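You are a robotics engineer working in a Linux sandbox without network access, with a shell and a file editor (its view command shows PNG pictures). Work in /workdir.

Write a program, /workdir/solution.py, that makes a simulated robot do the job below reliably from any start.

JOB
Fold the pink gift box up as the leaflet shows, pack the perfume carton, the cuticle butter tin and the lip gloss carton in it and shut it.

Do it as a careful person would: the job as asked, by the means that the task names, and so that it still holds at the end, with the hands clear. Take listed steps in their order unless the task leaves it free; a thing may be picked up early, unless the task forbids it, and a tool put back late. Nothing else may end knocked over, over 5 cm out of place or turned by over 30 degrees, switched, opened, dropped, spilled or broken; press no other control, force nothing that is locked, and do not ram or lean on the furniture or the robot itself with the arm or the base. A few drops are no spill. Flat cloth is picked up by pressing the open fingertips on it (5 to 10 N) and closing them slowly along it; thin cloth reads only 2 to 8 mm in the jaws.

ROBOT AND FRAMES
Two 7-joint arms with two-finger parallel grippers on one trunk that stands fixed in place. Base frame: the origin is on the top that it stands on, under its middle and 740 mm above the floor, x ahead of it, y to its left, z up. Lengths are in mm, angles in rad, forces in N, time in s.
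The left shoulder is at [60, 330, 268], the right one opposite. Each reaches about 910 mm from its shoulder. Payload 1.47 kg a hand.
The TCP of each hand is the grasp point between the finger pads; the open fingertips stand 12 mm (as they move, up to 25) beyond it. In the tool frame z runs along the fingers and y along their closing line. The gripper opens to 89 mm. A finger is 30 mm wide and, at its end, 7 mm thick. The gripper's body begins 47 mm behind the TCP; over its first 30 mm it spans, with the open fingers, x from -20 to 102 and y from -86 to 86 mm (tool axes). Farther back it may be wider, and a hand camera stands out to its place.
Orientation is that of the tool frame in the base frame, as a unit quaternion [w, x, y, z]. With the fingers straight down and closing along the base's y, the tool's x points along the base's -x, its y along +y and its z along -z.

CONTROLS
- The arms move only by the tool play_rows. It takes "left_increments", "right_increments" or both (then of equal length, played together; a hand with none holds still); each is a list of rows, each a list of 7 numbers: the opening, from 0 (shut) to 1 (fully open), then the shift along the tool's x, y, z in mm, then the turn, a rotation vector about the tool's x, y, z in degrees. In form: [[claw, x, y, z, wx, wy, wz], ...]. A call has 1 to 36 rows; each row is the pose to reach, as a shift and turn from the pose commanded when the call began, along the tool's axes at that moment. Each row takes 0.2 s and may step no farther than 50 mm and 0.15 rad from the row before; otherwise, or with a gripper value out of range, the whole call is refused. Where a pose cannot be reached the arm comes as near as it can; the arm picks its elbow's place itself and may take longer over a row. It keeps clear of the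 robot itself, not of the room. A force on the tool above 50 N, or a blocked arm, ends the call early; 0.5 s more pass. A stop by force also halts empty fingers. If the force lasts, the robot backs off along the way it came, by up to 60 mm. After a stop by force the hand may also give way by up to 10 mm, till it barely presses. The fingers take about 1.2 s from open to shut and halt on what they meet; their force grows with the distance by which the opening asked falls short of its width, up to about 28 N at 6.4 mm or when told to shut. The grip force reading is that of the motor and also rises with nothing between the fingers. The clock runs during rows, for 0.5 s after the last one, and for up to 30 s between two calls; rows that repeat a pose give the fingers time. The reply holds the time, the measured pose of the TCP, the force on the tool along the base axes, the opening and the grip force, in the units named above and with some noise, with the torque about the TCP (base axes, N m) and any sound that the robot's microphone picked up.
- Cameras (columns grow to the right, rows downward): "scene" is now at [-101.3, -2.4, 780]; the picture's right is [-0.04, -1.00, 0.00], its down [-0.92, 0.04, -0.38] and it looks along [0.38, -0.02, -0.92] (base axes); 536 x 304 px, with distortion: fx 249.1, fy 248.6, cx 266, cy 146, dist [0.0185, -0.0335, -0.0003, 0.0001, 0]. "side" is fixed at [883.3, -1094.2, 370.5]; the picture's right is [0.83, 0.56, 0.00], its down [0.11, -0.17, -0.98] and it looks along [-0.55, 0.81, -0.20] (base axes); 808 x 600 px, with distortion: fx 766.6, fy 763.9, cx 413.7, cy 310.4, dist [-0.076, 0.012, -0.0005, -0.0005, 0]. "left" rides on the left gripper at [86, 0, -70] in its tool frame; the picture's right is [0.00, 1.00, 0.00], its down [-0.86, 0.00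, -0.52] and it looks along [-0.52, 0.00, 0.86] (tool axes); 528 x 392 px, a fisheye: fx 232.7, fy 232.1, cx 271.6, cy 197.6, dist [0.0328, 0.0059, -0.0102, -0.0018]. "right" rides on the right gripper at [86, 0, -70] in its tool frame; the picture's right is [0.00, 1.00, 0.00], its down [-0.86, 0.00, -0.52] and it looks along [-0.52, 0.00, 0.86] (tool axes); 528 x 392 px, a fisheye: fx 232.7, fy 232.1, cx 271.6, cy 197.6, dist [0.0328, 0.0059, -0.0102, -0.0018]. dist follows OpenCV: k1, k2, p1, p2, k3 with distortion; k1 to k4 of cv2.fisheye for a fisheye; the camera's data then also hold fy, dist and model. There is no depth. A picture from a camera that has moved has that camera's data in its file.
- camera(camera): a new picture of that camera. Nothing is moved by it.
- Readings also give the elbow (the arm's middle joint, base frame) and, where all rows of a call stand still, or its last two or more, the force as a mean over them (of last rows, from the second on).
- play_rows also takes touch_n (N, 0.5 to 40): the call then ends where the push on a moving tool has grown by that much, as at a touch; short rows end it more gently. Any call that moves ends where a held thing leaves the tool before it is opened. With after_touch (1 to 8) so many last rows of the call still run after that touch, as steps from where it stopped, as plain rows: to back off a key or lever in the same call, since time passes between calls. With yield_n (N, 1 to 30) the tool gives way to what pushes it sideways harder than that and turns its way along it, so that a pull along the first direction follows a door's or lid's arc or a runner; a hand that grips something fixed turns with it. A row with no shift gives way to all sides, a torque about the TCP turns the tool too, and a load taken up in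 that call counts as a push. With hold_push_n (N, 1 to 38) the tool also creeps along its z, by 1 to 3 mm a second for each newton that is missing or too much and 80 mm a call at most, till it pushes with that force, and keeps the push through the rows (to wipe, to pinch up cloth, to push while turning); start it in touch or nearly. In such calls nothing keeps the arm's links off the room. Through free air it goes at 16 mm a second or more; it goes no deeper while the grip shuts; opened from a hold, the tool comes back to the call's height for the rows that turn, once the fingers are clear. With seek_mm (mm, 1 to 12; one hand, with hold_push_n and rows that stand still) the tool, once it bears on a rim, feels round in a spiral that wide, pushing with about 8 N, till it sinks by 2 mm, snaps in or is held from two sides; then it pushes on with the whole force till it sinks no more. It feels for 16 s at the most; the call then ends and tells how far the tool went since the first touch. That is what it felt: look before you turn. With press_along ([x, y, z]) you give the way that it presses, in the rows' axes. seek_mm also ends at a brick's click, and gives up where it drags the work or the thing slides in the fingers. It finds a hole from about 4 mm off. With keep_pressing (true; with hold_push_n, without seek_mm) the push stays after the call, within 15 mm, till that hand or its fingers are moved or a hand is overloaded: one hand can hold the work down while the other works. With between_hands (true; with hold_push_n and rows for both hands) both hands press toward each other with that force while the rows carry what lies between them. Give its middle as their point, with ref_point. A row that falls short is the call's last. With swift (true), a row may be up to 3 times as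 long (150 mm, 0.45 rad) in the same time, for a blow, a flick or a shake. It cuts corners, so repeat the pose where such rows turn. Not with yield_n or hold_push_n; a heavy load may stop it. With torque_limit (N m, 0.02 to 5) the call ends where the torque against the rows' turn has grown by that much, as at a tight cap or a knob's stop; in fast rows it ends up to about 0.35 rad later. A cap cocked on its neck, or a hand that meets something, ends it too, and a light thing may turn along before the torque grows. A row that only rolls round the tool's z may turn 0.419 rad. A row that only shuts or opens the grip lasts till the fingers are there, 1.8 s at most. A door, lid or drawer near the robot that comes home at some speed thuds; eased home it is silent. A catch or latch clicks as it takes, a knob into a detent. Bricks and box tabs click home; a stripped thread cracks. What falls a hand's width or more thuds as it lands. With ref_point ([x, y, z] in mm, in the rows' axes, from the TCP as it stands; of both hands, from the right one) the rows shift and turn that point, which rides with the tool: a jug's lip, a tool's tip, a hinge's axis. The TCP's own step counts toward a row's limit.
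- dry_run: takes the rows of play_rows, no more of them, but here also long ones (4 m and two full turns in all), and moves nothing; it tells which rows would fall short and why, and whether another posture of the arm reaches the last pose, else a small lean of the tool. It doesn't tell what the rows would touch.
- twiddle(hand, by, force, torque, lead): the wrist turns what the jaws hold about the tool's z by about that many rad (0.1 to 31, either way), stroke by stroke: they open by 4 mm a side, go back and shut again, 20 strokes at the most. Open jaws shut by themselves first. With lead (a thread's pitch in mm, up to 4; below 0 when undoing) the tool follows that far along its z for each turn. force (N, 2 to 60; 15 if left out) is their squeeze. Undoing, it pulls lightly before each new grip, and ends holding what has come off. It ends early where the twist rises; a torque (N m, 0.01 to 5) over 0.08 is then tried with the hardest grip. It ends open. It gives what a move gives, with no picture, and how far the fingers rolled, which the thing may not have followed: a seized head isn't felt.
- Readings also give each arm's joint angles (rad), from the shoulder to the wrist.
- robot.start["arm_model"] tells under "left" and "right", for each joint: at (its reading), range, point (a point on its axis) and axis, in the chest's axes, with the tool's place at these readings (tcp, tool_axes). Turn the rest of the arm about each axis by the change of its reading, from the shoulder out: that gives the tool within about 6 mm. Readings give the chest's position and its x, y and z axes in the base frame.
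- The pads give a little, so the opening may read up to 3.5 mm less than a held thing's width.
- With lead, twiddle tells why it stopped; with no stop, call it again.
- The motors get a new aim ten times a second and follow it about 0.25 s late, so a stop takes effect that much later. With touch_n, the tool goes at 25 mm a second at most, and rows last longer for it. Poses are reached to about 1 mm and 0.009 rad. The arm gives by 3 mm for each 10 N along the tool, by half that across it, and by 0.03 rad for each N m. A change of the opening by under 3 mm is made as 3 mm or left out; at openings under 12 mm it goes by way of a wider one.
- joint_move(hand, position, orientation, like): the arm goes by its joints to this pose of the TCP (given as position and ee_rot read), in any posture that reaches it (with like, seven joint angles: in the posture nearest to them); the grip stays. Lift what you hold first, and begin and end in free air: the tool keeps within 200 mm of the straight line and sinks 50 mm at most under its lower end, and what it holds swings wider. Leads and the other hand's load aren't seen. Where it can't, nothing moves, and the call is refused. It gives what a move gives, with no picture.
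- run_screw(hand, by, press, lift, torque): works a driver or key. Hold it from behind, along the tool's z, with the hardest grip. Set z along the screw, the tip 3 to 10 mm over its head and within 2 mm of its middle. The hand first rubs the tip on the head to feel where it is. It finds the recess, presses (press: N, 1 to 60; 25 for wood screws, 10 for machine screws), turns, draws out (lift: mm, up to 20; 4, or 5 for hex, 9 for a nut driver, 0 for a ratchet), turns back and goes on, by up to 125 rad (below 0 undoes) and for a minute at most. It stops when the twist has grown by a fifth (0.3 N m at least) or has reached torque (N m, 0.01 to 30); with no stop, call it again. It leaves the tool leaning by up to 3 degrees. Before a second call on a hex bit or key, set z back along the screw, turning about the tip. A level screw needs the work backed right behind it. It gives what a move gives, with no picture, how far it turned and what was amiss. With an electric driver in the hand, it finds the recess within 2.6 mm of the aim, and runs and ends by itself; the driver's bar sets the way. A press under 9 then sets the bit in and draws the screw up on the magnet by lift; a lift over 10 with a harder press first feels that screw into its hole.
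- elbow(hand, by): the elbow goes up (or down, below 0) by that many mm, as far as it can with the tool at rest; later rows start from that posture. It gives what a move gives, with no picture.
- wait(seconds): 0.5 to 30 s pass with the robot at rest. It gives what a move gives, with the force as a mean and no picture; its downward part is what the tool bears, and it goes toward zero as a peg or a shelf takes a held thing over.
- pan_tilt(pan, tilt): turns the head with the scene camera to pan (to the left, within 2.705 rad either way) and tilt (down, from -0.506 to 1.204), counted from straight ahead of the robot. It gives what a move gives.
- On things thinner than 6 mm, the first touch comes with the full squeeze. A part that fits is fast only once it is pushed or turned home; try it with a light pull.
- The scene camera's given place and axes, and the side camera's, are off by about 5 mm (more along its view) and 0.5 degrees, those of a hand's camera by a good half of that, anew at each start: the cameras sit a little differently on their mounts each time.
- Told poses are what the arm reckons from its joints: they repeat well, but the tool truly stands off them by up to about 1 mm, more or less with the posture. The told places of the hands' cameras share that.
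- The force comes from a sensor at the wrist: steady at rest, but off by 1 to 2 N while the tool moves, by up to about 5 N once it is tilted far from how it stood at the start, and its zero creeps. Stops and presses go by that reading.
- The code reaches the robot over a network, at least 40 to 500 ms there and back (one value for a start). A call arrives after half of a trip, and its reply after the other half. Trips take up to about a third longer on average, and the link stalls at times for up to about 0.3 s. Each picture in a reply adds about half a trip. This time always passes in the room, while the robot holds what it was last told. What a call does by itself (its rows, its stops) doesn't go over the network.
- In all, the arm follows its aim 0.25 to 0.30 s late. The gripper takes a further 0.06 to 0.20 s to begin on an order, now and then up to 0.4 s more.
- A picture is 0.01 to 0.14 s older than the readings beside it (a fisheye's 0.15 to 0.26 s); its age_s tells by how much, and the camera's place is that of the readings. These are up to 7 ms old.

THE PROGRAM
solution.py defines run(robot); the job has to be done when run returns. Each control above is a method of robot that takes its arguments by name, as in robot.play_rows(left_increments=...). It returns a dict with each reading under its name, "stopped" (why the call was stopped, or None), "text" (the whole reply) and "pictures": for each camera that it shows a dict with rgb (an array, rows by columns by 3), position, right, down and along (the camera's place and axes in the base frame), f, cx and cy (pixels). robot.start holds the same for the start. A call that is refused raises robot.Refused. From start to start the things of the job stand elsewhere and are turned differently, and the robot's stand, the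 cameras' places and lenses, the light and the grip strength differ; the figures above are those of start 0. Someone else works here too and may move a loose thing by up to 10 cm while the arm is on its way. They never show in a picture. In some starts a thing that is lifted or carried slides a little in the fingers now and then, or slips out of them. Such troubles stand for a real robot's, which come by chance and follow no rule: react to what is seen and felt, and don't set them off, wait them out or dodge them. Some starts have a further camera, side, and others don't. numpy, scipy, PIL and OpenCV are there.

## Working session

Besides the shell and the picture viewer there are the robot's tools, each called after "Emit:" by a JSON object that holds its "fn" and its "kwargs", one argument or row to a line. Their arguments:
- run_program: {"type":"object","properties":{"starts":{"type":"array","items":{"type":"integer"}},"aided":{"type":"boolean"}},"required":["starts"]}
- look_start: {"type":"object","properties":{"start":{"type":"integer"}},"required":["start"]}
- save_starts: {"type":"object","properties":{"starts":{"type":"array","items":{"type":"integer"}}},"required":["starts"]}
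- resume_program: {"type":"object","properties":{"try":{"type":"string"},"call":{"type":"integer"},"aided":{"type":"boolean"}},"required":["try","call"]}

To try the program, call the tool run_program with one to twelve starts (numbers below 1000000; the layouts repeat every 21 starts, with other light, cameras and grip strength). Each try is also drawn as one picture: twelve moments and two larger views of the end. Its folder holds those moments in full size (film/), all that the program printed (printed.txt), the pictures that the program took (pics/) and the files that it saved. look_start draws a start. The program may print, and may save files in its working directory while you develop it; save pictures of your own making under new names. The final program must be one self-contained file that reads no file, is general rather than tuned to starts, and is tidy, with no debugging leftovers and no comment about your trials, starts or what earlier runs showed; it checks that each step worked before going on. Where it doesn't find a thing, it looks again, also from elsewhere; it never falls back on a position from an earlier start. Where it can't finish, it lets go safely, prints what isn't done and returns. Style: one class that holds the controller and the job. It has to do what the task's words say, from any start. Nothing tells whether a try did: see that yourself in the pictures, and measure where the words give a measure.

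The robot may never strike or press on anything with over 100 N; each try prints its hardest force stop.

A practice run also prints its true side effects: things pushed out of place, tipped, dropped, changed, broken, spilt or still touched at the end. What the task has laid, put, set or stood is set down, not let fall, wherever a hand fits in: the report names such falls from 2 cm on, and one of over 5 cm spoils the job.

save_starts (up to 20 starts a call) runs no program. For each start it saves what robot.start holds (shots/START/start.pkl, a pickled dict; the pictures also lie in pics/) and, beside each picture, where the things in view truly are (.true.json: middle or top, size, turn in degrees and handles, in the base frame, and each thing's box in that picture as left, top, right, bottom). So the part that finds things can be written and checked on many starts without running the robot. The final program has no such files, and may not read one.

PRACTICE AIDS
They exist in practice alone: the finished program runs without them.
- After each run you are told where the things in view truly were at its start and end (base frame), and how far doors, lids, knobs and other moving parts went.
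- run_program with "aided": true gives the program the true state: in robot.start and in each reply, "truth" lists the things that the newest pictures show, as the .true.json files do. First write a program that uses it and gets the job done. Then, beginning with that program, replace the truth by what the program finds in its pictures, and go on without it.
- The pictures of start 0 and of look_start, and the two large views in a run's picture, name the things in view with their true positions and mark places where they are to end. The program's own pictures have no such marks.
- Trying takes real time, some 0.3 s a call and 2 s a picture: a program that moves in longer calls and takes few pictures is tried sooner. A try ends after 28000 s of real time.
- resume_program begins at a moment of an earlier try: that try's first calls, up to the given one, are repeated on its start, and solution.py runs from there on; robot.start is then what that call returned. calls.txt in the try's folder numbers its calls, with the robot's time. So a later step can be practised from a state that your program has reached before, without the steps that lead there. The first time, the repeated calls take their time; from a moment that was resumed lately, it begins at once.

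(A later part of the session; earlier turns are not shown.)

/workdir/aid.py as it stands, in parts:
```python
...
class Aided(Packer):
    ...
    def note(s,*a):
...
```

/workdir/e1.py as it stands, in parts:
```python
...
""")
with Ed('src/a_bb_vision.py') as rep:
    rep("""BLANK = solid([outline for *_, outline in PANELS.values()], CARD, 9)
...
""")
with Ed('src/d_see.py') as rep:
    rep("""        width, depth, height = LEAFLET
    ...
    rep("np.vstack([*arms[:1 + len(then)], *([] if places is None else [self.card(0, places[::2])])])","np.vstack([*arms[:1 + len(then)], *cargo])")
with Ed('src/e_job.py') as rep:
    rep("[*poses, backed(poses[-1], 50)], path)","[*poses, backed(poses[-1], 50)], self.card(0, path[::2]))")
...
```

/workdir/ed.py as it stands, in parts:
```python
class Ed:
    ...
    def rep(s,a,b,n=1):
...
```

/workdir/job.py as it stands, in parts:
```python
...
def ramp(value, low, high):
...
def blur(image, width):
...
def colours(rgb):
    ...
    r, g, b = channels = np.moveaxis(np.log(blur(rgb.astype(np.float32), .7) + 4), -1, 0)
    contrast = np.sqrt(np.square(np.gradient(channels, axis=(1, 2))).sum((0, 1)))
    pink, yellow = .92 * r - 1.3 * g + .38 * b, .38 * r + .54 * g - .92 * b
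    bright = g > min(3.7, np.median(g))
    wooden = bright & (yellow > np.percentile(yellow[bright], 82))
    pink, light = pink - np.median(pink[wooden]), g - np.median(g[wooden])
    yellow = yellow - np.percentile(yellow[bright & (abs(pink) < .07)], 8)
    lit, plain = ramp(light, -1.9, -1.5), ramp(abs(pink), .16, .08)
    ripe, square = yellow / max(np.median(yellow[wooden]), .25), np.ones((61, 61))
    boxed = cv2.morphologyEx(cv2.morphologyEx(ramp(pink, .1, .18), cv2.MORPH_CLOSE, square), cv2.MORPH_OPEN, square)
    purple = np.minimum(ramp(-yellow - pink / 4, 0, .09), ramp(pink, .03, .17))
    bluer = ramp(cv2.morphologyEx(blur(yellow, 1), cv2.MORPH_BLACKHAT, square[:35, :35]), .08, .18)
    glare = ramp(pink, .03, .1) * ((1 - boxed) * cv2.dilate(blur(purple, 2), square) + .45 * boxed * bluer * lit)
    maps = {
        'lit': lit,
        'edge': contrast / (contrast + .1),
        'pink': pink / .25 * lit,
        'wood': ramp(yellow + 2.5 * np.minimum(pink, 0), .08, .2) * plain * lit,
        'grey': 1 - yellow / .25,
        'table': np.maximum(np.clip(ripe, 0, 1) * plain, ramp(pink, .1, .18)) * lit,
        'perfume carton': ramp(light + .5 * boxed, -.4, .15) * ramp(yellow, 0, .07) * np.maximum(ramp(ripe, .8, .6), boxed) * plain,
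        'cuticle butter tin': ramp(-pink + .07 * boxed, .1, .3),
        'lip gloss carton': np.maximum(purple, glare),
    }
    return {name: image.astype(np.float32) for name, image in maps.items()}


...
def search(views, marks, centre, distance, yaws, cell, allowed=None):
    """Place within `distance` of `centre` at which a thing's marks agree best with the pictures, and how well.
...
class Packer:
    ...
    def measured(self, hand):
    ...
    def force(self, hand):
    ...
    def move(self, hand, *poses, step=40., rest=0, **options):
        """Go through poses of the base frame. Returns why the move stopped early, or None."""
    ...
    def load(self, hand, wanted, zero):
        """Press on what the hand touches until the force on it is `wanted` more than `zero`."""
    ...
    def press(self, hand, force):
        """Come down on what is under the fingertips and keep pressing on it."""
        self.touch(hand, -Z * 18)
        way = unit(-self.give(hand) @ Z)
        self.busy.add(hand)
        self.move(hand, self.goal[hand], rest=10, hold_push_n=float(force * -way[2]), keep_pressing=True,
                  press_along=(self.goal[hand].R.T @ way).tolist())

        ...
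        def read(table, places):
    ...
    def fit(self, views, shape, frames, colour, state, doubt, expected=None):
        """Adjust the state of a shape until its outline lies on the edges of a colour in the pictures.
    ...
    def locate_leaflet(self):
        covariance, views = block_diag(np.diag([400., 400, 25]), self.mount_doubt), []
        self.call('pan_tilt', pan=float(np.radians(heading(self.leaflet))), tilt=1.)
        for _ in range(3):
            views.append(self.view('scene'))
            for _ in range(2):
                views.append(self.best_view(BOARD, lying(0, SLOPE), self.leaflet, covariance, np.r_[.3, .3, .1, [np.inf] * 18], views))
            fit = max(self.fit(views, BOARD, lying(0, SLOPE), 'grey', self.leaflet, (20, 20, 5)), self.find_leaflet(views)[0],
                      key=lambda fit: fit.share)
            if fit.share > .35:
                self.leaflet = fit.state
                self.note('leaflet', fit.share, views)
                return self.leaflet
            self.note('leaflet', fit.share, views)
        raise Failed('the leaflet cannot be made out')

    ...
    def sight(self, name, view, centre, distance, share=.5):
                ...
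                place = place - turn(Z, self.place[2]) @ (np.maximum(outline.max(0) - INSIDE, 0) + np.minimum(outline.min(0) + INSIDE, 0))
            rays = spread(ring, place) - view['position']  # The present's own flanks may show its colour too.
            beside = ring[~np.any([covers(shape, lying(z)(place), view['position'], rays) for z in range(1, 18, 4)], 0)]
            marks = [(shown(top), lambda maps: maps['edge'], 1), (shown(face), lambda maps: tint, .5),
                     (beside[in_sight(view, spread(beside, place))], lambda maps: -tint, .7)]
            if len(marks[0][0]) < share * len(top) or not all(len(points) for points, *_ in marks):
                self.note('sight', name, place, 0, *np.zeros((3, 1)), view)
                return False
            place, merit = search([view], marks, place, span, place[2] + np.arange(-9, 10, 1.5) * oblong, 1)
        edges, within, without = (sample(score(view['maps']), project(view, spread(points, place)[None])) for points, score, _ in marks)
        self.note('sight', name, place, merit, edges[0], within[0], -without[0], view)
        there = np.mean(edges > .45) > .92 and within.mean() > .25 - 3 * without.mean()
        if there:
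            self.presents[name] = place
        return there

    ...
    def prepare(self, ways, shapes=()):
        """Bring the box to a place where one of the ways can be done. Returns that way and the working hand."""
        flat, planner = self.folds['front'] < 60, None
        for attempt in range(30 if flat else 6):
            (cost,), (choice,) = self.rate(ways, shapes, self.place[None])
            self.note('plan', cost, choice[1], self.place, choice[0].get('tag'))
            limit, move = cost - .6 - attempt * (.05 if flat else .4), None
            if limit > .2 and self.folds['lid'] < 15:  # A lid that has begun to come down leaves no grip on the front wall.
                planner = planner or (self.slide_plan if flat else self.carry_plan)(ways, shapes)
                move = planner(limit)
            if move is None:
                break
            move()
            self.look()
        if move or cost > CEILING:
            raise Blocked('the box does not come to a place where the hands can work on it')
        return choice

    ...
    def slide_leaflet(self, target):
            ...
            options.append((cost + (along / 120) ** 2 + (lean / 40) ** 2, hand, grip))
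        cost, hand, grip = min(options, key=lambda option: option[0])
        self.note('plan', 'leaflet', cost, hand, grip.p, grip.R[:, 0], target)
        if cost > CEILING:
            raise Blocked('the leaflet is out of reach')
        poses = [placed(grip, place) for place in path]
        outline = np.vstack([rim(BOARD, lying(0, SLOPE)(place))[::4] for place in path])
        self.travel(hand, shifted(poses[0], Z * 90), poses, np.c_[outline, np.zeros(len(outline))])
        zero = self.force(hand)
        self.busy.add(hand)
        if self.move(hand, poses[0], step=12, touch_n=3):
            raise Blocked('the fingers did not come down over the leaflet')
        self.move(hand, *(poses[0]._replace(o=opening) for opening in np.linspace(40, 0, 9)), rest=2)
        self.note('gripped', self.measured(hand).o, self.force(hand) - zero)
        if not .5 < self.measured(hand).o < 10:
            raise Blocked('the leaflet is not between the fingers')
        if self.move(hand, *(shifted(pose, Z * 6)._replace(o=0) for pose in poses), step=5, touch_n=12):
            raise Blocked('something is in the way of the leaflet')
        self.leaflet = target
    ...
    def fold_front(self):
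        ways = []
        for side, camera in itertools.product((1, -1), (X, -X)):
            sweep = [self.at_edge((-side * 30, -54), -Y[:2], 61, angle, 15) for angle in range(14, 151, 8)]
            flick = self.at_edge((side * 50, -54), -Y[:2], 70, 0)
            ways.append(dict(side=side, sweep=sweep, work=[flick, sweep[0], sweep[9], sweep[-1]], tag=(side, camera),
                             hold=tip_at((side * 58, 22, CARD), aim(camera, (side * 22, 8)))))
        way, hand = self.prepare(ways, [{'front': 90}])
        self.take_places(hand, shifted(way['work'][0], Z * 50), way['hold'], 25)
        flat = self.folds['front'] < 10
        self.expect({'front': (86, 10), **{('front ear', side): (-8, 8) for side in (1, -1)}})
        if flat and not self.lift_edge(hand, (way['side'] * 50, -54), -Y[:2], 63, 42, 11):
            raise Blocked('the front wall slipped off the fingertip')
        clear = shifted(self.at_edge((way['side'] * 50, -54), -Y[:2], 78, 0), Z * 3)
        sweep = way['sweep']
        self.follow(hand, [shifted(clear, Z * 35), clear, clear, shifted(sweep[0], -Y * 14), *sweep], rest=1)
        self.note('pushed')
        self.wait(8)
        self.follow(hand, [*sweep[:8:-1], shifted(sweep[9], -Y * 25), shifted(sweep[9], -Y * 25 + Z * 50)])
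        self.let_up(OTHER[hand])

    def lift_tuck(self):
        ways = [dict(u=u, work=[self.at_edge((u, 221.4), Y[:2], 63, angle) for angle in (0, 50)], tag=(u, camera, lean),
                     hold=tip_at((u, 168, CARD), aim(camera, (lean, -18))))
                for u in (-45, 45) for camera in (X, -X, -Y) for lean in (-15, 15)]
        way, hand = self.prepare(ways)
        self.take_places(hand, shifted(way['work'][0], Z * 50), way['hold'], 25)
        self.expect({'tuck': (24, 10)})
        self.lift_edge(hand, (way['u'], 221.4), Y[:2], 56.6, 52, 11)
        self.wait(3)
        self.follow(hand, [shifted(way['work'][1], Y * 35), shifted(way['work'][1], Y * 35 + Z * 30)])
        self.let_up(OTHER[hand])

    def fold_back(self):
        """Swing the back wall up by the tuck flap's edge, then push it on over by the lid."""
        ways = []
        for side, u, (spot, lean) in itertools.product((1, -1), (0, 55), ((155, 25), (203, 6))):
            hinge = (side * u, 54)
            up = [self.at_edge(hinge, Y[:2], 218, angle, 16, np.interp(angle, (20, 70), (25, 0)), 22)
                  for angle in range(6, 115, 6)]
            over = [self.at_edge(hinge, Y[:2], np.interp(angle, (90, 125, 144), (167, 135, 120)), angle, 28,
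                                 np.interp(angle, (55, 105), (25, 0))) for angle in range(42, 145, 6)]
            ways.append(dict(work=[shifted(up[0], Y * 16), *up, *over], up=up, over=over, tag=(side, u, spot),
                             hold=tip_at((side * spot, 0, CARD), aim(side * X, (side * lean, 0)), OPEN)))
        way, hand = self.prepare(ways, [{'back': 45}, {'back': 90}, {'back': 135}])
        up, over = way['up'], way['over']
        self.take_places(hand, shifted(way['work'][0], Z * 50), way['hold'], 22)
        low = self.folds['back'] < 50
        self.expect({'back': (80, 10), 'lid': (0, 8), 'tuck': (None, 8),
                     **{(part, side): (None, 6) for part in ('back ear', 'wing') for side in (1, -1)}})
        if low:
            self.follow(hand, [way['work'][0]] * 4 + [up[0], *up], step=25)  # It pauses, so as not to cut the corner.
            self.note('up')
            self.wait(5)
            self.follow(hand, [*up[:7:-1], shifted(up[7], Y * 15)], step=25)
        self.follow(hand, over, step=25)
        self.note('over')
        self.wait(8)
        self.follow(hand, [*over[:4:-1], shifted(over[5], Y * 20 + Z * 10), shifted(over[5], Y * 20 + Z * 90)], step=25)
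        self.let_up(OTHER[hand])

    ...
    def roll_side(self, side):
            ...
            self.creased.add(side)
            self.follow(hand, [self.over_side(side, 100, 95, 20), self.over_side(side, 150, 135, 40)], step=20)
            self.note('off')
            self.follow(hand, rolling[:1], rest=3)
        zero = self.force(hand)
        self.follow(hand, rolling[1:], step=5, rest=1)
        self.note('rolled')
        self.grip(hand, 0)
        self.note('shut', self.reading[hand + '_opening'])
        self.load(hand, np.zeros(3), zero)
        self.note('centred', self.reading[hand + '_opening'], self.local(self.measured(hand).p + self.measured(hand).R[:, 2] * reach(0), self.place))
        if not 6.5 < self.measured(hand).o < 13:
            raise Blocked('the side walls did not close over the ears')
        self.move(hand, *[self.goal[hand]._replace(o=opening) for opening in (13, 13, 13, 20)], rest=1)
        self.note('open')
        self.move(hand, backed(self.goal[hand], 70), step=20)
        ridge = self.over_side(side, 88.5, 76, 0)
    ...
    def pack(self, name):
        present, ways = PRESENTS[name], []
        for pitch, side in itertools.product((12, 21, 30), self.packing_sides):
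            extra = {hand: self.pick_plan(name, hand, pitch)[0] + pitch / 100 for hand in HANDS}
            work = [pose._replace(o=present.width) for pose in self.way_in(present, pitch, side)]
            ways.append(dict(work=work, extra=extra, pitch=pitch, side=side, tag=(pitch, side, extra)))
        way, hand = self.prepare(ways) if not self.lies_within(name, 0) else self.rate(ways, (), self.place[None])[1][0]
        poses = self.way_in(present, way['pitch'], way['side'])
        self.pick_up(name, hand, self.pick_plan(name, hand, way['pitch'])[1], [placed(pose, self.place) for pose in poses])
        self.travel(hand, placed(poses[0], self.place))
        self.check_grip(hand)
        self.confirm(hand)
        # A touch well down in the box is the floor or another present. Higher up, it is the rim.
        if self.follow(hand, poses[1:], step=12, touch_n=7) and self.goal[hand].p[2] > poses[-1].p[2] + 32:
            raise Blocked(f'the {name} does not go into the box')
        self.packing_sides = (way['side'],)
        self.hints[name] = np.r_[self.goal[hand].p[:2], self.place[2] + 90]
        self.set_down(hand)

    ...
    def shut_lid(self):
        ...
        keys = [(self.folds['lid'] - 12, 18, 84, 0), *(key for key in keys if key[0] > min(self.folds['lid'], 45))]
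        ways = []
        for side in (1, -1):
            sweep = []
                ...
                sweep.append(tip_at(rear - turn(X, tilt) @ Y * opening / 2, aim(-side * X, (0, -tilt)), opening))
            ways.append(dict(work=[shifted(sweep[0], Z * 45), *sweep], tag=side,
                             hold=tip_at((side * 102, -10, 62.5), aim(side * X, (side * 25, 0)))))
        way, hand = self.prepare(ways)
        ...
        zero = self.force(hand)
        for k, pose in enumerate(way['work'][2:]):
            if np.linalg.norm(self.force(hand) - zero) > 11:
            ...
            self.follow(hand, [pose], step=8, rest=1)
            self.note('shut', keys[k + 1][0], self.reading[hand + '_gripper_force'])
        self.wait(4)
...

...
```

```bash
cd /workdir; cat src/c_plan.py
```

```text
    # ---- Planning

    @staticmethod
    def posture(hand, pose):
        """Balls (x, y, z, radius) round an arm with its elbow up, the wrist's roll, and how strained it is."""
        p, R, shoulder = pose.p, pose.R, SHOULDER[hand]
        along = R[..., 2]
        hub = p - along * WRIST_BACK
        level = unit(cross(along, cross(Z, hub - shoulder)))
        aside = level
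        for _ in range(8):
            wrist = hub - aside * WRIST_ASIDE
            distance = np.linalg.norm(wrist - shoulder, axis=-1, keepdims=True)
            line = (wrist - shoulder) / distance
            left = unit(cross(Z, line))
            ahead = np.clip((distance ** 2 + UPPER_ARM ** 2 - FOREARM ** 2) / (2 * distance), -UPPER_ARM, UPPER_ARM)
            elbow = shoulder + line * ahead + cross(line, left) * np.sqrt(UPPER_ARM ** 2 - ahead ** 2)
            fore = unit(wrist - elbow)
            bend = fore - along * dot(fore, along)[..., None]
            aside = unit(aside + unit(bend + .12 * level) * np.sign(dot(bend, level) + .12)[..., None])
        pivot, upper = cross(aside, along), unit(elbow - shoulder)
        roll = np.degrees(np.arctan2(dot(cross(aside, R[..., 0]), -along), dot(aside, R[..., 0])))
        distance = distance[..., 0]
        strain = (shortfall(-distance, -600, 25) + shortfall(distance, 190, 20) + shortfall(-abs(roll), -140, 12)
                  + shortfall(dot(pivot, left), .6, .25) + shortfall(dot(bend, level), .3, .25)
                  + shortfall(np.linalg.norm((wrist - shoulder)[..., :2], axis=-1), 150, 25)
                  + shortfall(-abs(heading(line)), -135, 15) + shortfall(p[..., 0], 120, 110))
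        half = pose.o / 2
        tool = [(0, s * y, z, r) for s in (1, -1) for y, z, r in
                ((half + 4, 10, 16), (half + 6, -16, 19), (28 + .7 * half, -52, 25), (17, -82, 38), (17, -125, 40))]
        tool = np.array(tool + [(-42, 0, -101, 26), (92, 0, -82, 26), (55, 0, -125, 18),
                                (0, 0, -170, 44), (0, 0, -212, 45), (0, 0, -250, 45)], float)
        outside, inside = np.sign(shoulder[1]) * left, -np.sign(shoulder[1]) * pivot
        forward = dot(elbow - shoulder, cross(left, Z))[..., None] - 52
        sway = np.maximum(.15 * forward, -.35 * forward)  # The elbow may be off its plane by so much.
        links = [(wrist, 46), ((wrist + hub) / 2, 44), (wrist + 60 * inside, 42), (wrist - 70 * fore + 55 * inside, 40)]
        links += [(elbow + fore * d, 48) for d in (80, 145, 210, 280)]
        links += [(elbow, 65), (elbow + (80 + sway) * outside, 45), (elbow + (65 + sway) * outside + 70 * fore, 45)]
        links += [(shoulder + upper * d, 55) for d in (110, 175, 240)]
        links += [(shoulder - 80 * outside, 50), (shoulder - 65 * outside + 80 * upper, 46)]
        links += [(0 * p + shoulder - Z * d, 58) for d in (0, 70, 140, 210)]
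        centres = np.concatenate([p[..., None, :] + tool[:, :3] @ np.swapaxes(R, -1, -2),
                                  np.stack([centre for centre, _ in links], -2)], -2)
        radii = np.r_[tool[:, 3], [radius for _, radius in links]]
        return np.concatenate([centres, np.broadcast_to(radii[:, None], centres.shape[:-1] + (1,))], -1), roll, strain

    def arm(self, hand):
        return self.posture(hand, self.measured(hand))[0]

    @staticmethod
    def gap(a, b):
        """Least distance between two sets of balls."""
        a, b = np.float32(a), np.float32(b)
        apart = -2 * b[..., :3] @ np.swapaxes(a[..., :3], -1, -2)
        apart += dot(a[..., :3], a[..., :3])[..., None, :] + 1
        apart += dot(b[..., :3], b[..., :3])[..., None]
        np.sqrt(apart, out=apart)
        apart -= b[..., 3:]
        return (apart.min(-2) - a[..., 3]).min(-1).astype(float)

    def arm_gap(self, a, b):
        """Least distance between two arms, but for that between the two grippers."""
        return np.minimum(self.gap(a[..., 13:, :], b), self.gap(a, b[..., 13:, :]))

    @staticmethod
    def local(points, place):
        """Points of the base frame in the frame of a thing at (x, y, yaw)."""
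        return (points - [place[0], place[1], 0]) @ turn(Z, place[2])

    def off_edges(self, points):
        return (np.array(TABLE) / 2 - abs(self.local(points, self.table)[..., :2])).min(-1)

    def off_walls(self, points):
        """How far points are from the table's back and ends, where walls stand."""
        q, (length, depth) = self.local(points, self.table), TABLE
        return np.minimum(length / 2 - abs(q[..., 0]), depth / 2 - q[..., 1])

    def off_leaflet(self, points, place):
        (width, length), q, slope = LEAFLET, self.local(points, place), turn(X, SLOPE) @ Y
        nearest = np.clip(q[..., :1], -width / 2, width / 2) * X + np.clip(q @ slope, 0, length)[..., None] * slope
        under = (q @ cross(X, slope) < 0) & (q[..., 1:] < length * slope[1:] + [60, 0]).all(-1)
        return np.where(under, abs(q[..., 0]) - width / 2, np.linalg.norm(q - nearest, axis=-1))

    def off_tray(self, points):
        beyond = abs(self.local(points, self.tray)) - [TRAY[0] / 2, TRAY[1] / 2, 24]
        return np.linalg.norm(np.maximum(beyond, 0), axis=-1) + np.minimum(beyond[..., :2].max(-1), 0) * (
            beyond[..., 2] < 0)

    def clearances(self, hand, balls):
        """Room round an arm: to the walls, the leaflet, the post, its own foot, the other arm's foot and the tray."""
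        centres, radii = balls[..., :-4, :3], balls[..., :-4, 3]
        slack = np.r_[np.zeros(radii.shape[-1] - 3), 45, 45, 45]  # The balls round the shoulder are larger than it is.
        return np.stack([(self.off_walls(centres) - radii).min(-1) - self.caution,
                         (self.off_leaflet(centres, self.leaflet) - radii + slack).min(-1) - self.caution,
                         self.gap(balls[..., :-4, :], POST), self.gap(balls[..., :16, :], balls[..., -7:, :]),
                         self.gap(balls[..., :20, :], COLUMN[OTHER[hand]]),
                         (self.off_tray(centres[..., :16, :]) - radii[..., :16]).min(-1)], -1)

    def arm_cost(self, hand, pose, at=None):
        """Cost of the strain on an arm and of its nearness to all but the thing that it works `at`, and the balls round it."""
        balls, _, strain = self.posture(hand, pose)
        return strain + crowding(self.clearances(hand, balls) + 1e3 * np.array([0, at == 'leaflet', 0, 0, 0, at == 'tray'])), balls

    def box_cost(self, points, places):
        """Cost of having the box, with these points, at these places."""
        world, feet = spread(points, places), np.vstack([grid((-75, 75), (-40, 40)), points.mean(0) + Y * 20])
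        standing = world[..., points[:, 2] > 8, :]
        cost = (shortfall(self.off_edges(spread(feet, places)).min(-1), 22, 8)
                + shortfall(self.off_walls(world).min(-1), 15, 10) + shortfall(self.off_tray(world).min(-1), 22, 10)
                + sum(shortfall(self.off_leaflet(world, place).min(-1), 25, 12) for place in (self.leaflet, *self.reserved)))
        if standing.size:
            balls = np.concatenate([standing, 0 * standing[..., :1]], -1)
            room = self.gap(balls, np.vstack([POST[:8], COLUMN['left'][:3], COLUMN['right'][:3]]))
            cost = cost + shortfall(room, 15, 15) + shortfall(room, 3, 4)
        return cost

    def card(self, radius, places=None):
        """Balls along all edges and creases of the box, where it is or at some other places."""
        if places is None:
            points = rim(BLANK, box_frames(self.box_state()))[::2]
        else:
            points = spread(box_points(self.folds), places).reshape(-1, 3)
        return np.c_[points, np.full(len(points), radius)]

    @staticmethod
    def stack(poses):
        return Pose(np.array([pose.p for pose in poses]), np.array([pose.R for pose in poses]),
                    max(pose.o for pose in poses))

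    def route(self, hand, target, other=None, rounds=35):
        """The safest way found that rises, swings round the arm's own axis and comes down, and its cost.

        A way has six stations, each a radius, bearing, height, roll and tilt. The best of some plain ways are varied
        at random for a number of rounds. `other` is the pose of the other hand, if that counts as being in the way.
        """
        start, axis, ends = self.goal[hand], SHOULDER[hand] * [1, 1, 0], []
        joint = np.degrees(self.reading[hand + '_joint angles'][6]) * (1 if hand == 'left' else -1)
        for pose, wound in ((start, joint), (target, self.posture(hand, target)[1])):
            tilt = unit(cross(-Z, pose.R[:, 2])) * np.degrees(np.arccos(np.clip(-pose.R[2, 2], -1, 1)))
            bearing = heading(pose.p - axis)
            roll = heading(Rotation.from_rotvec(-np.radians(tilt)).apply(pose.R[:, 0])) - bearing
            ends.append([np.linalg.norm((pose.p - axis)[:2]), bearing, pose.p[2], wound + wrap(roll - wound), *tilt[:2]])
        blend = np.array([np.interp(range(25), (0, 4, 8, 16, 20, 24), station) for station in np.eye(6)]).T
        card = self.card(30 if self.picked else 5)
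        other = other and self.posture(OTHER[hand], other)[0]

        def poses_along(ways):
            out, bearing, z, roll, *tilt = np.moveaxis(blend @ ways, -1, 0)
            lean = Rotation.from_rotvec(np.radians(np.stack([*tilt, 0 * z], -1)).reshape(-1, 3)).as_matrix()
            return Pose(axis + np.stack([out * cos(bearing), out * sin(bearing), z], -1),
                        lean.reshape(*z.shape, 3, 3) @ turn(Z, bearing + roll) @ aim(X), max(start.o, target.o))

        def costs_of(ways):
            poses = poses_along(ways)
            balls, _, strain = self.posture(hand, poses)
            room = [self.clearances(hand, balls), (balls[..., :16, 2] - balls[..., :16, 3]).min(-1),
                    self.gap(balls[..., :24, :], card)]
            room += [] if other is None else [self.gap(balls[..., :13, :], other[:13]), self.arm_gap(balls, other)]
            room, steps = np.dstack(room), np.linalg.norm(np.diff(poses.p, axis=1), axis=-1)
            # Near the ends, no more room is asked for than there is.
            enough = np.minimum(*(room[:, [k]] + .12 * np.linalg.norm(poses.p - poses.p[:, [k]], axis=-1)[..., None] for k in (0, -1)))
            strain -= np.maximum(*(strain[:, [k]] * np.linspace(1 + k, -k, len(blend)) for k in (0, -1)))
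            cost = np.maximum(strain, 0) + crowding(room, enough) + (shortfall(self.off_edges(poses.p), 50, 40) if self.picked else 0)
            return cost.max(1) + cost.mean(1) + steps.sum(1) / 5000 + np.square(np.diff(ways[..., 3:], axis=1) / 300).sum((1, 2))
        ways = np.tile(ends[0] + np.outer((0, 0, .25, .75, 1, 1), np.subtract(ends[1], ends[0])), (28, 1, 1))
        for way, (height, radius) in zip(ways, itertools.product((0, 140, 220, 290, 360, -110, -190), (0, 220, 320, 440))):
            way[1:5, 2] = np.maximum(way[1:5, 2], height) if height >= 0 else -height
            way[2:4, 0] = radius or way[2:4, 0]
        costs, chance = costs_of(ways), np.random.default_rng(0)
        for count, size in enumerate(np.resize(np.geomspace(1, .3, min(rounds, 7)), rounds)):
            if costs.min() < 1 + count // 7 * .4:
                break
            best = np.argsort(costs)[:4]
            trials = np.repeat(ways[best], 10, 0)
            trials[:, 1:5] += size * chance.normal(0, (90, 18, 90, 35, 14, 14), (40, 4, 6)) * (chance.random((40, 4, 6)) < .3)
            ways, costs = np.vstack([ways[best], trials]), np.r_[costs[best], costs_of(trials)]
        way = poses_along(ways[costs.argmin()])
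        return [Pose(way.p[k], way.R[k], target.o if k > 4 or hand in self.busy else start.o) for k in range(2, 25, 2)], costs.min()

    def stand_aside(self, hand, needed, wanted, shun=None):
        """Park a hand clear of the room, of the box and of the balls `needed`, if it can also of those `wanted`, and off a spot."""
        spots = [Pose(SHOULDER[hand] * [1, 1, 0] + [out * cos(bearing), out * sin(bearing), z],
                      aim((cos(bearing), sin(bearing))), self.goal[hand].o)
                 for bearing in range(-105, 106, 15) for out in (280, 350, 420, 490, 560) for z in (220, 290, 360, 430)]
        spots.append(self.goal[hand])
        cost, balls = self.arm_cost(hand, self.stack(spots))
        cost[-1] = 0
        gaps = np.array([[self.gap(arm, thing) for thing in things] for things in [(needed, wanted, self.card(0))] for arm in balls])
        cost = (2 * cost + shortfall(gaps, (90, 90, 110), (28, 55, 60)).sum(1)
                + np.linalg.norm(self.stack(spots).p - self.goal[hand].p, axis=-1) / 2000)
        if shun is not None:
            cost = cost + shortfall(np.linalg.norm(self.stack(spots).p - shun, axis=-1), 250, 100)
        best, bar = None, cost[-1] - .3
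        for k in sorted(np.argsort(cost[:-1])[:14:2], key=lambda k: cost[k] + self.route(hand, spots[k], None, 0)[1] / 2)[:4]:
            if cost[k] + .7 < bar:
                route, danger = self.route(hand, spots[k], self.measured(OTHER[hand]), 5)
                if danger < 6 and danger + cost[k] < bar:
                    best, bar = (route, danger), danger + cost[k]
        if best:
            self.fly(hand, *best)

    def rate(self, ways, shapes, places, limit=np.inf):
        """Cost of a step with the box at each of these places, up to a limit, and the way and hand that work best.

        A way has the poses of the hand that works and of the one that holds (or None), in the box frame. `shapes`
        are crease angles that the box goes through.
        """
        if len(places) > 4000:
            parts = [self.rate(ways, shapes, part, limit) for part in np.array_split(places, 2)]
            return np.r_[parts[0][0], parts[1][0]], parts[0][1] + parts[1][1]
        base = self.box_cost(np.vstack([box_points({**self.folds, **shape}) for shape in ({}, *shapes)]), places)
        base += 3 * nearness(places, self.shunned, 45, 20)
        options = list(itertools.product(ways, HANDS))
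        costs, choices = np.full(len(places), float(limit)), np.zeros(len(places), int)
        for number, (way, hand) in enumerate(options):
            cost, work = base + way.get('extra', {}).get(hand, 0), way['work']
            jobs = [(OTHER[hand], pose) for pose in (backed(way['hold'], 75), way['hold'])] if way.get('hold') else []
            jobs += [(hand, work[k]) for k in sorted(set(np.linspace(0, len(work) - 1, 6).round().astype(int)))]
            jobs += [(hand, backed(work[0], 30)), (hand, backed(work[-1], 60))]
            low = [tip for _, pose in jobs for tip in [pose.p + pose.R[:, 2] * reach(pose.o)] if tip[2] < 7]
            if low:
                cost += shortfall(self.off_edges(spread(np.array(low), places)).min(-1), 15, 8)
            alive, worst, holder = np.arange(len(places)), np.zeros(len(places)), None
            for mover, pose in jobs:
                live = (cost + worst)[alive] < costs[alive]
                alive, holder = alive[live], None if holder is None else holder[live]
                extra, balls = self.arm_cost(mover, placed(pose, places[alive]))
                if mover != hand:
                    holder = balls
                    cost[alive] += .6 * extra
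                    continue
                if holder is not None:
                    extra += risk(self.arm_gap(balls, holder) - 22, 20)
                worst[alive] = np.maximum(worst[alive], extra)
            alive = alive[(cost + worst)[alive] < costs[alive]]
            costs[alive], choices[alive] = (cost + worst)[alive], number
        return costs, [options[number] for number in choices]

    def stroke_cost(self, hand, poses, at=None):
        wound = abs(np.diff(self.posture(hand, poses)[1])).max() > 150
        return self.arm_cost(hand, poses, at)[0].max() + 50 * wound

    def dangers(self):
        """Cost of having the box, as it is now, at each of the planner's places."""
        points = box_points(self.folds)
        return np.minimum(np.hstack([self.box_cost(points, part) for part in np.array_split(PLACES, 12)]), CEILING)

    def wall_grips(self):
        """The grips on the front wall, each with its hand, and what they cost with the box at each of the planner's places."""
        grips = [(hand, tip_at((u, -54, 34), aim(camera), 34.)) for hand in HANDS for u in (-45, 45) for camera in (X, -X)]
        costs = np.full((len(grips), len(PLACES)), 4 * CEILING, np.float32)
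        for part in np.array_split(np.flatnonzero(self.off_edges(PLACES * [1, 1, 0]) > 45), 12):
            for cost, (hand, grip) in zip(costs, grips):
                cost[part] = np.maximum(*(self.arm_cost(hand, placed(pose, PLACES[part]))[0] for pose in (grip, backed(grip, 50))))
        return grips, costs

    def carry_plan(self, ways, shapes):
        """Work out what a step costs from anywhere if the box is first slid along by its front wall, in one grip or several.

        Returns a function that gives the next slide, if the cost from there on is under a limit.
        """
        (grips, strains), dangers = self.wall_grips, self.dangers()
        arrived, free = np.full(len(PLACES), 2 * CEILING), (dangers < CEILING) & (strains.min(0) < CEILING)
        arrived[free] = self.rate(ways, shapes, PLACES[free], 2 * CEILING)[0]
        toll = np.pad(((strains + dangers) / 6 + 50 * ~free).reshape(-1, *LATTICE, 24), [(0, 0), (1, 1), (1, 1), (0, 0)], constant_values=50)
        arrived = np.pad(arrived.reshape(*LATTICE, 24), [(1, 1), (1, 1), (0, 0)], constant_values=50)
        steps = np.indices((3, 3, 3)).reshape(3, -1).T - 1
        lengths = np.linalg.norm(steps * [.03, .03, .06], axis=1) + ~steps.any(1)
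        ahead = arrived + 3 * toll
        for _ in range(70):
            stay = np.minimum(arrived, .8 + (ahead + 3 * toll).min(0)) + 3 * toll
            ahead = np.minimum(stay, toll + grey_erosion(ahead, structure=-lengths.reshape(1, 3, 3, 3), mode='wrap'))

        def next_slide(limit):
            cell = np.round((self.place - PLACES[0]) / STEPS).astype(int) + [1, 1, 0]
            cells = [cell + step for step in steps]
            options = [(ahead[(k, *cell % arrived.shape)] + self.stroke_cost(hand, placed(grip, np.array([self.place, near]))) / 2
                        + self.tried[hand] + 2 * self.tried[k], k, n)
                       for k, (hand, grip) in enumerate(grips) for n, cell in enumerate(cells)
                       for near in [(cell - [1, 1, 0]) * STEPS + PLACES[0]]]
            cost, k, n = min(options)
            path = [cells[n]]
            while ahead[(k, *path[-1] % arrived.shape)] < stay[(k, *path[-1] % arrived.shape)] - 1e-4 and len(path) < 70:
                path.append(path[-1] + steps[np.argmin(ahead[(k, *((path[-1] + steps) % arrived.shape).T)] + lengths)])
            path = np.vstack([self.place, (np.array(path) - [1, 1, 0]) * STEPS + PLACES[0]])
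            path[1:-1] = (path[:-2] + path[1:-1] + path[2:]) / 3
            self.note('plan', 'carry', float(cost), path[-1])
            return functools.partial(self.carry, k, path) if cost < limit else None
        return next_slide

    def slide_plan(self, ways, shapes):
        """Work out what a step costs from anywhere if the flat blank is first dragged and twisted stroke by stroke.

        Returns a function that gives the next stroke, if the cost from there on is under a limit.
        """
        def read(table, places):
            table = table.reshape(*LATTICE, -1)
            at = (places - PLACES[0]) / STEPS
            return map_coordinates(np.dstack([table, table[..., :1]]), [at[..., 0], at[..., 1], at[..., 2] % table.shape[2]],
                                   order=1, cval=CEILING)

        def efforts(places, spots, shift, twist, danger):
            stops = np.array([slid(places, spots[0], shift * part, twist * part) for part in (0, 1 / 3, 2 / 3, 1)])
            hold = [read(table, spread(spots, stops[[0, -1]])).max(0).min(-1) for table in holds]
            return stops[-1], .15 + danger(stops[1:]).max(0) * .6 + np.minimum(*hold) / 2
        points, floor, holds, visited = box_points(self.folds), PLACES[PLACES[:, 2] == 0], [], []
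        for hand in HANDS:
            outward = turn(Z, heading(floor - SHOULDER[hand]) + np.array([[-50], [0], [50]])) @ aim(X)
            cost = self.arm_cost(hand, Pose(floor + 0 * outward[..., 0] + Z * 15, outward, OPEN))[0].mean(0)
            holds.append(np.minimum(cost + shortfall(self.off_edges(floor), 65, 15), CEILING))
        dangers = self.dangers()
        ahead, free = self.rate(ways, shapes, PLACES, 5)[0], dangers < CEILING
        ahead[ahead == 5] = CEILING
        strokes = [(DRAG_SPOTS, size * np.array([cos(a), sin(a), 0]), 0)
                   for size in (20, 55, 100) for a in np.arange(0, 360, 45 if size < 30 else 22.5)]
        strokes += [(spot[None], np.zeros(3), twist) for spot in TWIST_SPOTS for twist in (-45, -30, -15, 15, 30, 45)]
        links = [efforts(PLACES[free], *stroke, functools.partial(read, dangers)) for stroke in strokes]
        for ends, cost in links * 7:
            ahead[free] = np.minimum(ahead[free], cost + read(ahead, ends))
        strokes += [(DRAG_SPOTS, shift, 0) for shift in grid(*[np.arange(-35, 36, 10)] * 2)]
        strokes += [(spot[None], np.zeros(3), twist) for spot in TWIST_SPOTS for twist in (-37, -22, -8, 8, 22, 37)]

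        def next_stroke(limit):
            visited.append(self.place)
            ends, costs = map(np.array, zip(*(efforts(self.place, *stroke, functools.partial(self.box_cost, points))
                                              for stroke in strokes)))
            costs += np.minimum(read(ahead, ends), self.rate(ways, shapes, ends, CEILING)[0])
            costs += .4 * nearness(ends, visited, 22, 8)
            self.note('plan', 'slide', float(costs.min()), self.place)
            return functools.partial(self.drag, *strokes[costs.argmin()]) if costs.min() < limit else None
        return next_stroke
```

```bash
cd /workdir; grep -n "^#4[23][0-9] \|^#44[0-9] " runs/087_start125/full.txt | cut -c1-260; sed -n 425,442p runs/087_start125/calls.txt | cut -c1-220; python - <<'E'
import pickle,numpy as np
np.set_printoptions(precision=1,suppress=True,linewidth=200)
L=pickle.load(open('runs/087_start125/log.pkl','rb'))
for i in range(428,439):
    r=L[i]; print(i+1,r.get('stopped'),[ (h[0],np.array(r.get(h+'_position',0)),np.array(r.get(h+'_wrist_force',0))) for h in('left','right')], r.get('right_joint angles'))
print(L[435]['text'])
E
```

```text
173:#425 [1347/93]  view left 0.93 0.93 145 err u-1.1 v-0.6 y+0.5 tuck=25-5 fe+=82+3 fe-=81+4
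174:#425 [1347/93] look 1 0.93 [240. 181.  90.] err u-1.1 v-0.6 y+0.5 tuck=25-5 fe+=82+3 fe-=81+4
175:#425 [1347/93] 0.8 right [240.6 179.9  90.5] None
176:#427 [1352/93] square left [ 0.3 -0.7  0.   2.9  0.4  1.   1.6] [0.18, -0.709, 0.14, 2.927, 0.227, 0.911, 1.724] | back=71 | l[-0. -0.  0.] r[ 0. -0. -0.] [240. 181.  90.]
177:#428 [1353/93]  confirm left 0.83 56 err u-0.1 v-0.9 y+0.4 tuck=25-5 fe+=82+3 fe-=81+4
178:#433 [1369/93] square right [ 1.  -0.2  0.   2.7  0.2  0.6  2.3] [0.853, -0.19, 0.086, 2.74, 0.031, 0.592, 2.475] | front=90 | l[-0. -0.  0.] r[ 0. -0. -0.] [240. 182.  90.]
179:#436 [1375/93]   ! stopped in row 6 (right hand): the force on the tool passed its limit at 50 N (the readings are from after the stop); the commanded pose is now the me
180:#436 [1375/93]* PRINT Trying again to bend a side flap: stopped in row 6 (right hand): the force on the tool passed its limit at 50 N (the readings are from after the stop); the commanded pose is now the measured one
181:#442 [1388/94] square right [ 1.  -0.2  0.   2.3  0.   0.8 -2.5] [1.058, -0.147, -0.079, 2.306, 0.115, 0.838, -2.578] | front=82 | l[-1. -1. -0.] r[ 0. -1. -0.] [240. 182.  90.]
182:#444 [1390/94]  view right 0.81 0.81 135 err u-1.3 v-1.4 y+0.4 tuck=25-5 fe+=82+3 fe-=81+4 i-=-0+12
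183:#446 [1395/95]  view left 0.91 0.96 266 err u-1.0 v-1.6 y+0.4 tuck=25-5 fe+=82+3 fe-=81+4
184:#449 [1401/96]  view left 0.93 0.94 410 err u-1.1 v-1.7 y+0.4 tuck=25-5 fe+=82+3 fe-=81+4
185:#449 [1401/96] look 3 0.93 [240. 182.  90.] err u-1.1 v-1.7 y+0.4 tuck=25-5 fe+=82+3 fe-=81+4 i-=-0-0
186:#449 [1401/96] STEP bend a side flap
187:#449 [1401/96] 3.7 right [241.7 180.9  90.4] None
188:#449 [1404/98] carry 3.4 [240. 160.  90.]
425 1067.7 s camera
426 1072.9 s play_rows
427 1074.1 s joint_move
428 1074.2 s camera
429 1075.3 s play_rows
430 1077.7 s play_rows
431 1079.4 s play_rows
432 1086.0 s play_rows
433 1087.4 s joint_move
434 1088.5 s play_rows
435 1090.0 s play_rows
436 1091.8 s play_rows
437 1093.1 s play_rows
438 1094.8 s play_rows
439 1096.1 s play_rows
440 1104.7 s play_rows
441 1107.2 s play_rows
442 1108.6 s joint_move
429 None [('l', array([293.4, 236.7, 100.6]), array([ 0.3, -0.1,  0. ])), ('r', array([484.5, -85.3, 220.4]), array([ 0.4,  0.5, -0.4]))] [0.255, 0.077, 0.276, 1.976, -0.021, 1.091, 0.016]
430 None [('l', array([293.4, 232.7,  58.4]), array([ 0.7, -0.5,  0.1])), ('r', array([484.6, -85.4, 220.4]), array([ 0.5,  0.3, -0.4]))] [0.255, 0.077, 0.276, 1.976, -0.021, 1.091, 0.016]
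431 None [('l', array([293.6, 232.8,  58.3]), array([ 0.5, -0.1,  0.4])), ('r', array([484.6, -85.4, 220.4]), array([ 0.5,  0.5, -0.4]))] [0.255, 0.077, 0.276, 1.976, -0.021, 1.091, 0.016]
432 None [('l', array([293.6, 232.8,  58.2]), array([ 0.1, -0.4,  0.5])), ('r', array([254.2, -66.4,  77.6]), array([ 0.7,  0.3, -0.2]))] [0.414, -0.22, 0.55, 2.737, 0.206, 0.604, 2.347]
433 None [('l', array([293.6, 232.8,  58.2]), array([ 0.3, -0.2,  0.4])), ('r', array([254.1, -66.5,  77.3]), array([ 0.4,  0.3, -0.3]))] [0.853, -0.19, 0.086, 2.74, 0.031, 0.592, 2.475]
434 None [('l', array([293.6, 232.8,  58.2]), array([ 0.4, -0.4,  0.4])), ('r', array([255.2, -66.4,  77.4]), array([ 0.6,  0.5, -0.2]))] [0.85, -0.188, 0.087, 2.738, 0.033, 0.592, 2.473]
435 None [('l', array([293.6, 232.8,  58.2]), array([ 0.2, -0.3,  0.4])), ('r', array([253.9, -67.6,  29.4]), array([ 0.5,  0.3, -0.5]))] [0.836, -0.023, 0.101, 2.766, 0.0, 0.396, 2.499]
436 stopped in row 6 (right hand): the force on the tool passed its limit at 50 N (the readings are from after the stop); the commanded pose is now the measured one [('l', array([293.6, 232.8,  58.2]), array([0.7, 0. , 0.6])), ('r', array([254.4, -67.4,  24.9]), array([ 0.5,  0.4, -0.1]))] [0.834, -0.003, 0.101, 2.766, -0.003, 0.377, 2.501]
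437 None [('l', array([293.6, 232.7,  58.2]), array([ 0.3, -0.4,  0.6])), ('r', array([253.9, -66.9,  99. ]), array([0.7, 0.3, 0. ]))] [0.833, -0.26, 0.11, 2.724, 0.042, 0.674, 2.47]
438 None [('l', array([293.6, 232.7,  58.2]), array([ 0.3, -0.1,  0.5])), ('r', array([254.1, -66.8,  99.1]), array([ 0.9,  0.3, -0.1]))] [0.833, -0.26, 0.108, 2.724, 0.042, 0.674, 2.47]
439 None [('l', array([293.9, 238.9, 133.3]), array([ 0.6, -0.2, -0.1])), ('r', array([253.9, -66.8,  99. ]), array([ 0.8,  0.4, -0.1]))] [0.833, -0.26, 0.11, 2.724, 0.042, 0.674, 2.47]
t: 1091.8
left_position: [293.6, 232.8, 58.2]
left_ee_rot: [0.029, 0.705, 0.708, -0.031]
left_wrist_force: [0.7, 0.0, 0.6]
left_moment: [0.09, 0.11, -0.04]
left_opening: 2.8
left_gripper_force: 25.6
left_joint angles: [0.218, -0.422, 0.182, 3.016, 0.307, 0.532, 1.696]
left_elbow: [-13.0, 336.9, 556.0]
right_position: [254.4, -67.4, 24.9]
right_ee_rot: [-0.001, 0.71, -0.705, 0.001]
right_wrist_force: [0.5, 0.4, -0.1]
right_moment: [-0.1, 0.07, 0.0]
right_opening: 0.0
right_gripper_force: 22.7
right_joint angles: [0.834, -0.003, 0.101, 2.766, -0.003, 0.377, 2.501]
right_elbow: [91.1, -288.1, 561.2]
right joints allow a turn about the tool's z of: [0.524, -5.585]
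chest position: [0.1, 0.0, 268.1]
chest axes: [[1.0, 0.0, 0.0], [0.0, 1.0, 0.0], [0.0, 0.0, 1.0]]
head pan, tilt: [0.436, 1.098]
stops so far: 1, the hardest at 50 N
stopped in row 6 (right hand): the force on the tool passed its limit at 50 N (the readings are from after the stop); the commanded pose is now the measured one
```

```bash
cd /workdir; cp -r src v/src_1240; python - <<'E'
from ed import Ed
with Ed('src/a_bb_vision.py') as rep:
    rep("""    ripe, square = yellow / max(np.median(yellow[wooden]), .25), np.ones((61, 61))
    boxed = cv2.morphologyEx(cv2.morphologyEx(ramp(pink, .1, .18), cv2.MORPH_CLOSE, square), cv2.MORPH_OPEN, square)
    purple = np.minimum(ramp(-yellow - pink / 4, 0, .09), ramp(pink, .03, .17))
    bluer = ramp(cv2.morphologyEx(blur(yellow, 1), cv2.MORPH_BLACKHAT, square[:35, :35]), .08, .18)
    glare = ramp(pink, .03, .1) * ((1 - boxed) * cv2.dilate(blur(purple, 2), square) + .45 * boxed * bluer * lit)
""","""    tan = yellow / max(np.median(yellow[wooden]), .25)  # 0 on grey, 1 on wood
    # Where pink lies all round, things take on its tint and lie in its shade.
    window = np.ones((61, 61))
    boxed = cv2.morphologyEx(cv2.morphologyEx(ramp(pink, .1, .18), cv2.MORPH_CLOSE, window), cv2.MORPH_OPEN, window)
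    # Glare washes purple out to a faint pink, which still lies next to purple or is bluer than the box.
    purple = np.minimum(ramp(-yellow - pink / 4, 0, .09), ramp(pink, .03, .17))
    bluer = ramp(cv2.morphologyEx(blur(yellow, 1), cv2.MORPH_BLACKHAT, window[:35, :35]), .08, .18)
    glare = ramp(pink, .03, .1) * ((1 - boxed) * cv2.dilate(blur(purple, 2), window) + .45 * boxed * bluer * lit)
""")
    rep("np.clip(ripe, 0, 1)","np.clip(tan, 0, 1)")
    rep("ramp(ripe, .8, .6)","ramp(tan, .8, .6)")
with Ed('src/d_see.py') as rep:
    rep("place, merit = search([view], marks, place, span","place, _ = search([view], marks, place, span")
    rep("self.note('sight', name, place, merit, edges[0]","self.note('sight', name, place, 1, edges[0]")
    rep("""            if fit.share > .35:
                self.leaflet = fit.state
                self.note('leaflet', fit.share, views)
                return self.leaflet
            self.note('leaflet', fit.share, views)
""","""            if fit.share > .35:
                self.leaflet = fit.state
                self.note('leaflet', fit.share, views)
                return self.leaflet
""")
with Ed('src/e_job.py') as rep:
    rep("choice[0].get('tag'))","choice[0].get('side'))")
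    rep("""        zero = self.force(hand)
        self.busy.add(hand)
        if self.move(hand, poses[0], step=12, touch_n=3):""","""        self.busy.add(hand)
        if self.move(hand, poses[0], step=12, touch_n=3):""")
    for w in ('gripped','slid','stood'): rep(f"self.note('{w}', self.measured(hand).o, self.force(hand) - zero)",f"self.note('{w}', self.measured(hand).o)")
    rep(", sweep[9], sweep[-1]], tag=(side, camera),",", sweep[9], sweep[-1]],")
    rep(" for angle in (0, 50)], tag=(u, camera, lean),"," for angle in (0, 50)],")
    rep("over=over, tag=(side, u, spot),","over=over,")
    rep(", side=side, tag=(pitch, side, extra))",", side=side)")
    rep("*sweep], tag=side,","*sweep],")
    rep("for k, pose in enumerate(way['work'][2:]):","for pose in way['work'][2:]:")
    rep("self.note('shut', keys[k + 1][0], ","self.note('shut', ")
E
cat > final.py <<'E'
"""build job.py, and from it the self-contained solution.py (without the practice notes)"""
import re,ast
exec(open('/workdir/build.py').read())
s=''.join(l for l in open('/workdir/job.py') if not re.match(r'\s*self\.note\(',l))
ast.parse(s); assert 'note(' not in s and 'tag' not in re.findall(r'\w+',s)
open('/workdir/solution.py','w').write(s)
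E
python final.py; wc solution.py; python -m pyflakes solution.py 2>&1 | head; python -m pycodestyle --max-line-length=140 solution.py 2>&1 | head; awk 'length>135{print FILENAME":"NR": "length}' solution.py; awk '{ if (length>120) n++ } END {print n}' solution.py; grep -n "#" solution.py | cut -c1-190
```

```text
  1953  14049 112088 solution.py
python3.13: No module named pyflakes
python3.13: No module named pycodestyle
solution.py:884: 141
solution.py:1226: 138
solution.py:1234: 136
solution.py:1567: 136
75
19:Pose = namedtuple('Pose', 'p R o')  # TCP position, tool axes, opening
21:Fit = namedtuple('Fit', 'state mounts covariance share latest count')  # shares of the outline in sight that were found
28:WORKPLACE = np.array([350., 0, 20])  # the middle of the area in which both hands work well
32:INSIDE = np.array([86., 53, 63])  # half the length and width of the room in the box, and its height
33:LEAFLET, SLOPE = (420., 305.5), 60.2  # width and length of the leaning board, and its slope
35:EDGE_NOISE, MODEL_NOISE = 1.3, 1.2  # how far a seen edge may be off, in pixels, and a reckoned one, in mm
37:# The presents: their size and their way into the box. Each station of that way has the present's u and v, its height
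38:# over the floor, its tilt toward the box's middle and its twist.
47:# Spots where open fingertips press on the flat blank to drag it, and to twist it (on small panels, which turn
48:# easily), and the share of the fingertips' way and turn that the blank follows.
53:# Places (x, y, yaw) of the box that the planner tries, and the cost from which it takes them all to be equally bad.
57:# Balls (x, y, z, radius) round the camera post, and round the room that an arm takes up over its own foot.
63:# The least and the ample clearance of an arm, each with the shortfall that costs 1: to the walls, the leaflet, the
64:# post, its own foot, the other arm's foot and the tray, and on its way also to the table, the box, the other hand and its arm.
257:    tan = yellow / max(np.median(yellow[wooden]), .25)  # 0 on grey, 1 on wood
258:    # Where pink lies all round, things take on its tint and lie in its shade.
261:    # Glare washes purple out to a faint pink, which still lies next to purple or is bluer than the box.
445:        self.busy = set()  # hands that hold something
448:        self.way_home = []  # places through which the leaflet goes back to where it stood, once it has been moved
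449:        self.reserved = []  # places of the leaflet that the box has to keep off
450:        self.presents, self.hints = {}, {}  # name -> where it has been seen, and where it should be once it has been handled
451:        self.picked = None  # the hand that has a present, and the pose in which it took it
453:        self.creased, self.locked = set(), set()  # sides whose ridge has been bent, and whose tabs are home
455:        self.anchor = None  # tells the box's place from the pose of a hand that has clamped it
456:        self.shunned = []  # places of the box where the present step has gone wrong
457:        self.tried = Counter()  # how often in that step a hand or a grip has been tried in vain
458:        self.caution = 0  # further room to leave round the arms, once one of them has brushed something
459:        self.doubts = {}  # crease -> by how much its angle may be off until the next look
460:        self.mounts = np.zeros(6 * len(CAMERAS))  # shift and turn of each camera on its mount
462:        self.lenses = {}  # each hand's camera in the frame of its tool
467:    # ---- Moving the hands
596:            # The arms are in each other's way, so this one backs off first.
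619:    # ---- Planning
653:        sway = np.maximum(.15 * forward, -.35 * forward)  # The elbow may be off its plane by so much.
710:        slack = np.r_[np.zeros(radii.shape[-1] - 3), 45, 45, 45]  # The balls round the shoulder are larger than it is.
778:            # Near the ends, no more room is asked for than there is.
950:    # ---- Seeing
1114:            if fits[0][1].latest < .6:  # The box may have been moved, even since the picture before.
1225:            if (abs(outline.mean(0)) < INSIDE).all():  # It cannot reach through the walls of the box.
1227:            rays = spread(ring, place) - view['position']  # The present's own flanks may show its colour too.
1276:    # ---- Ways of touching the card
1300:            if limit > .2 and self.folds['lid'] < 15:  # A lid that has begun to come down leaves no grip on the front wall.
1385:        if moved and self.tried['alarm'] < 2:  # After two looks that found it in place, this one picture is the one at fault.
1446:    # ---- The steps of the leaflet
1498:            self.follow(hand, [way['work'][0]] * 4 + [up[0], *up], step=25)  # It pauses, so as not to cut the corner.
1762:        # A touch well down in the box is the floor or another present. Higher up, it is the rim.
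1813:        # The lid's angle, how far from that crease the rear finger pushes it, the opening and the hand's tilt.
1854:    # ---- The job
1924:            return self.lies_within(name, 8)  # The lid's flaps need room along the walls.
1925:        for _ in range(2):  # The second time round shows whether packing one has shoved another.
```

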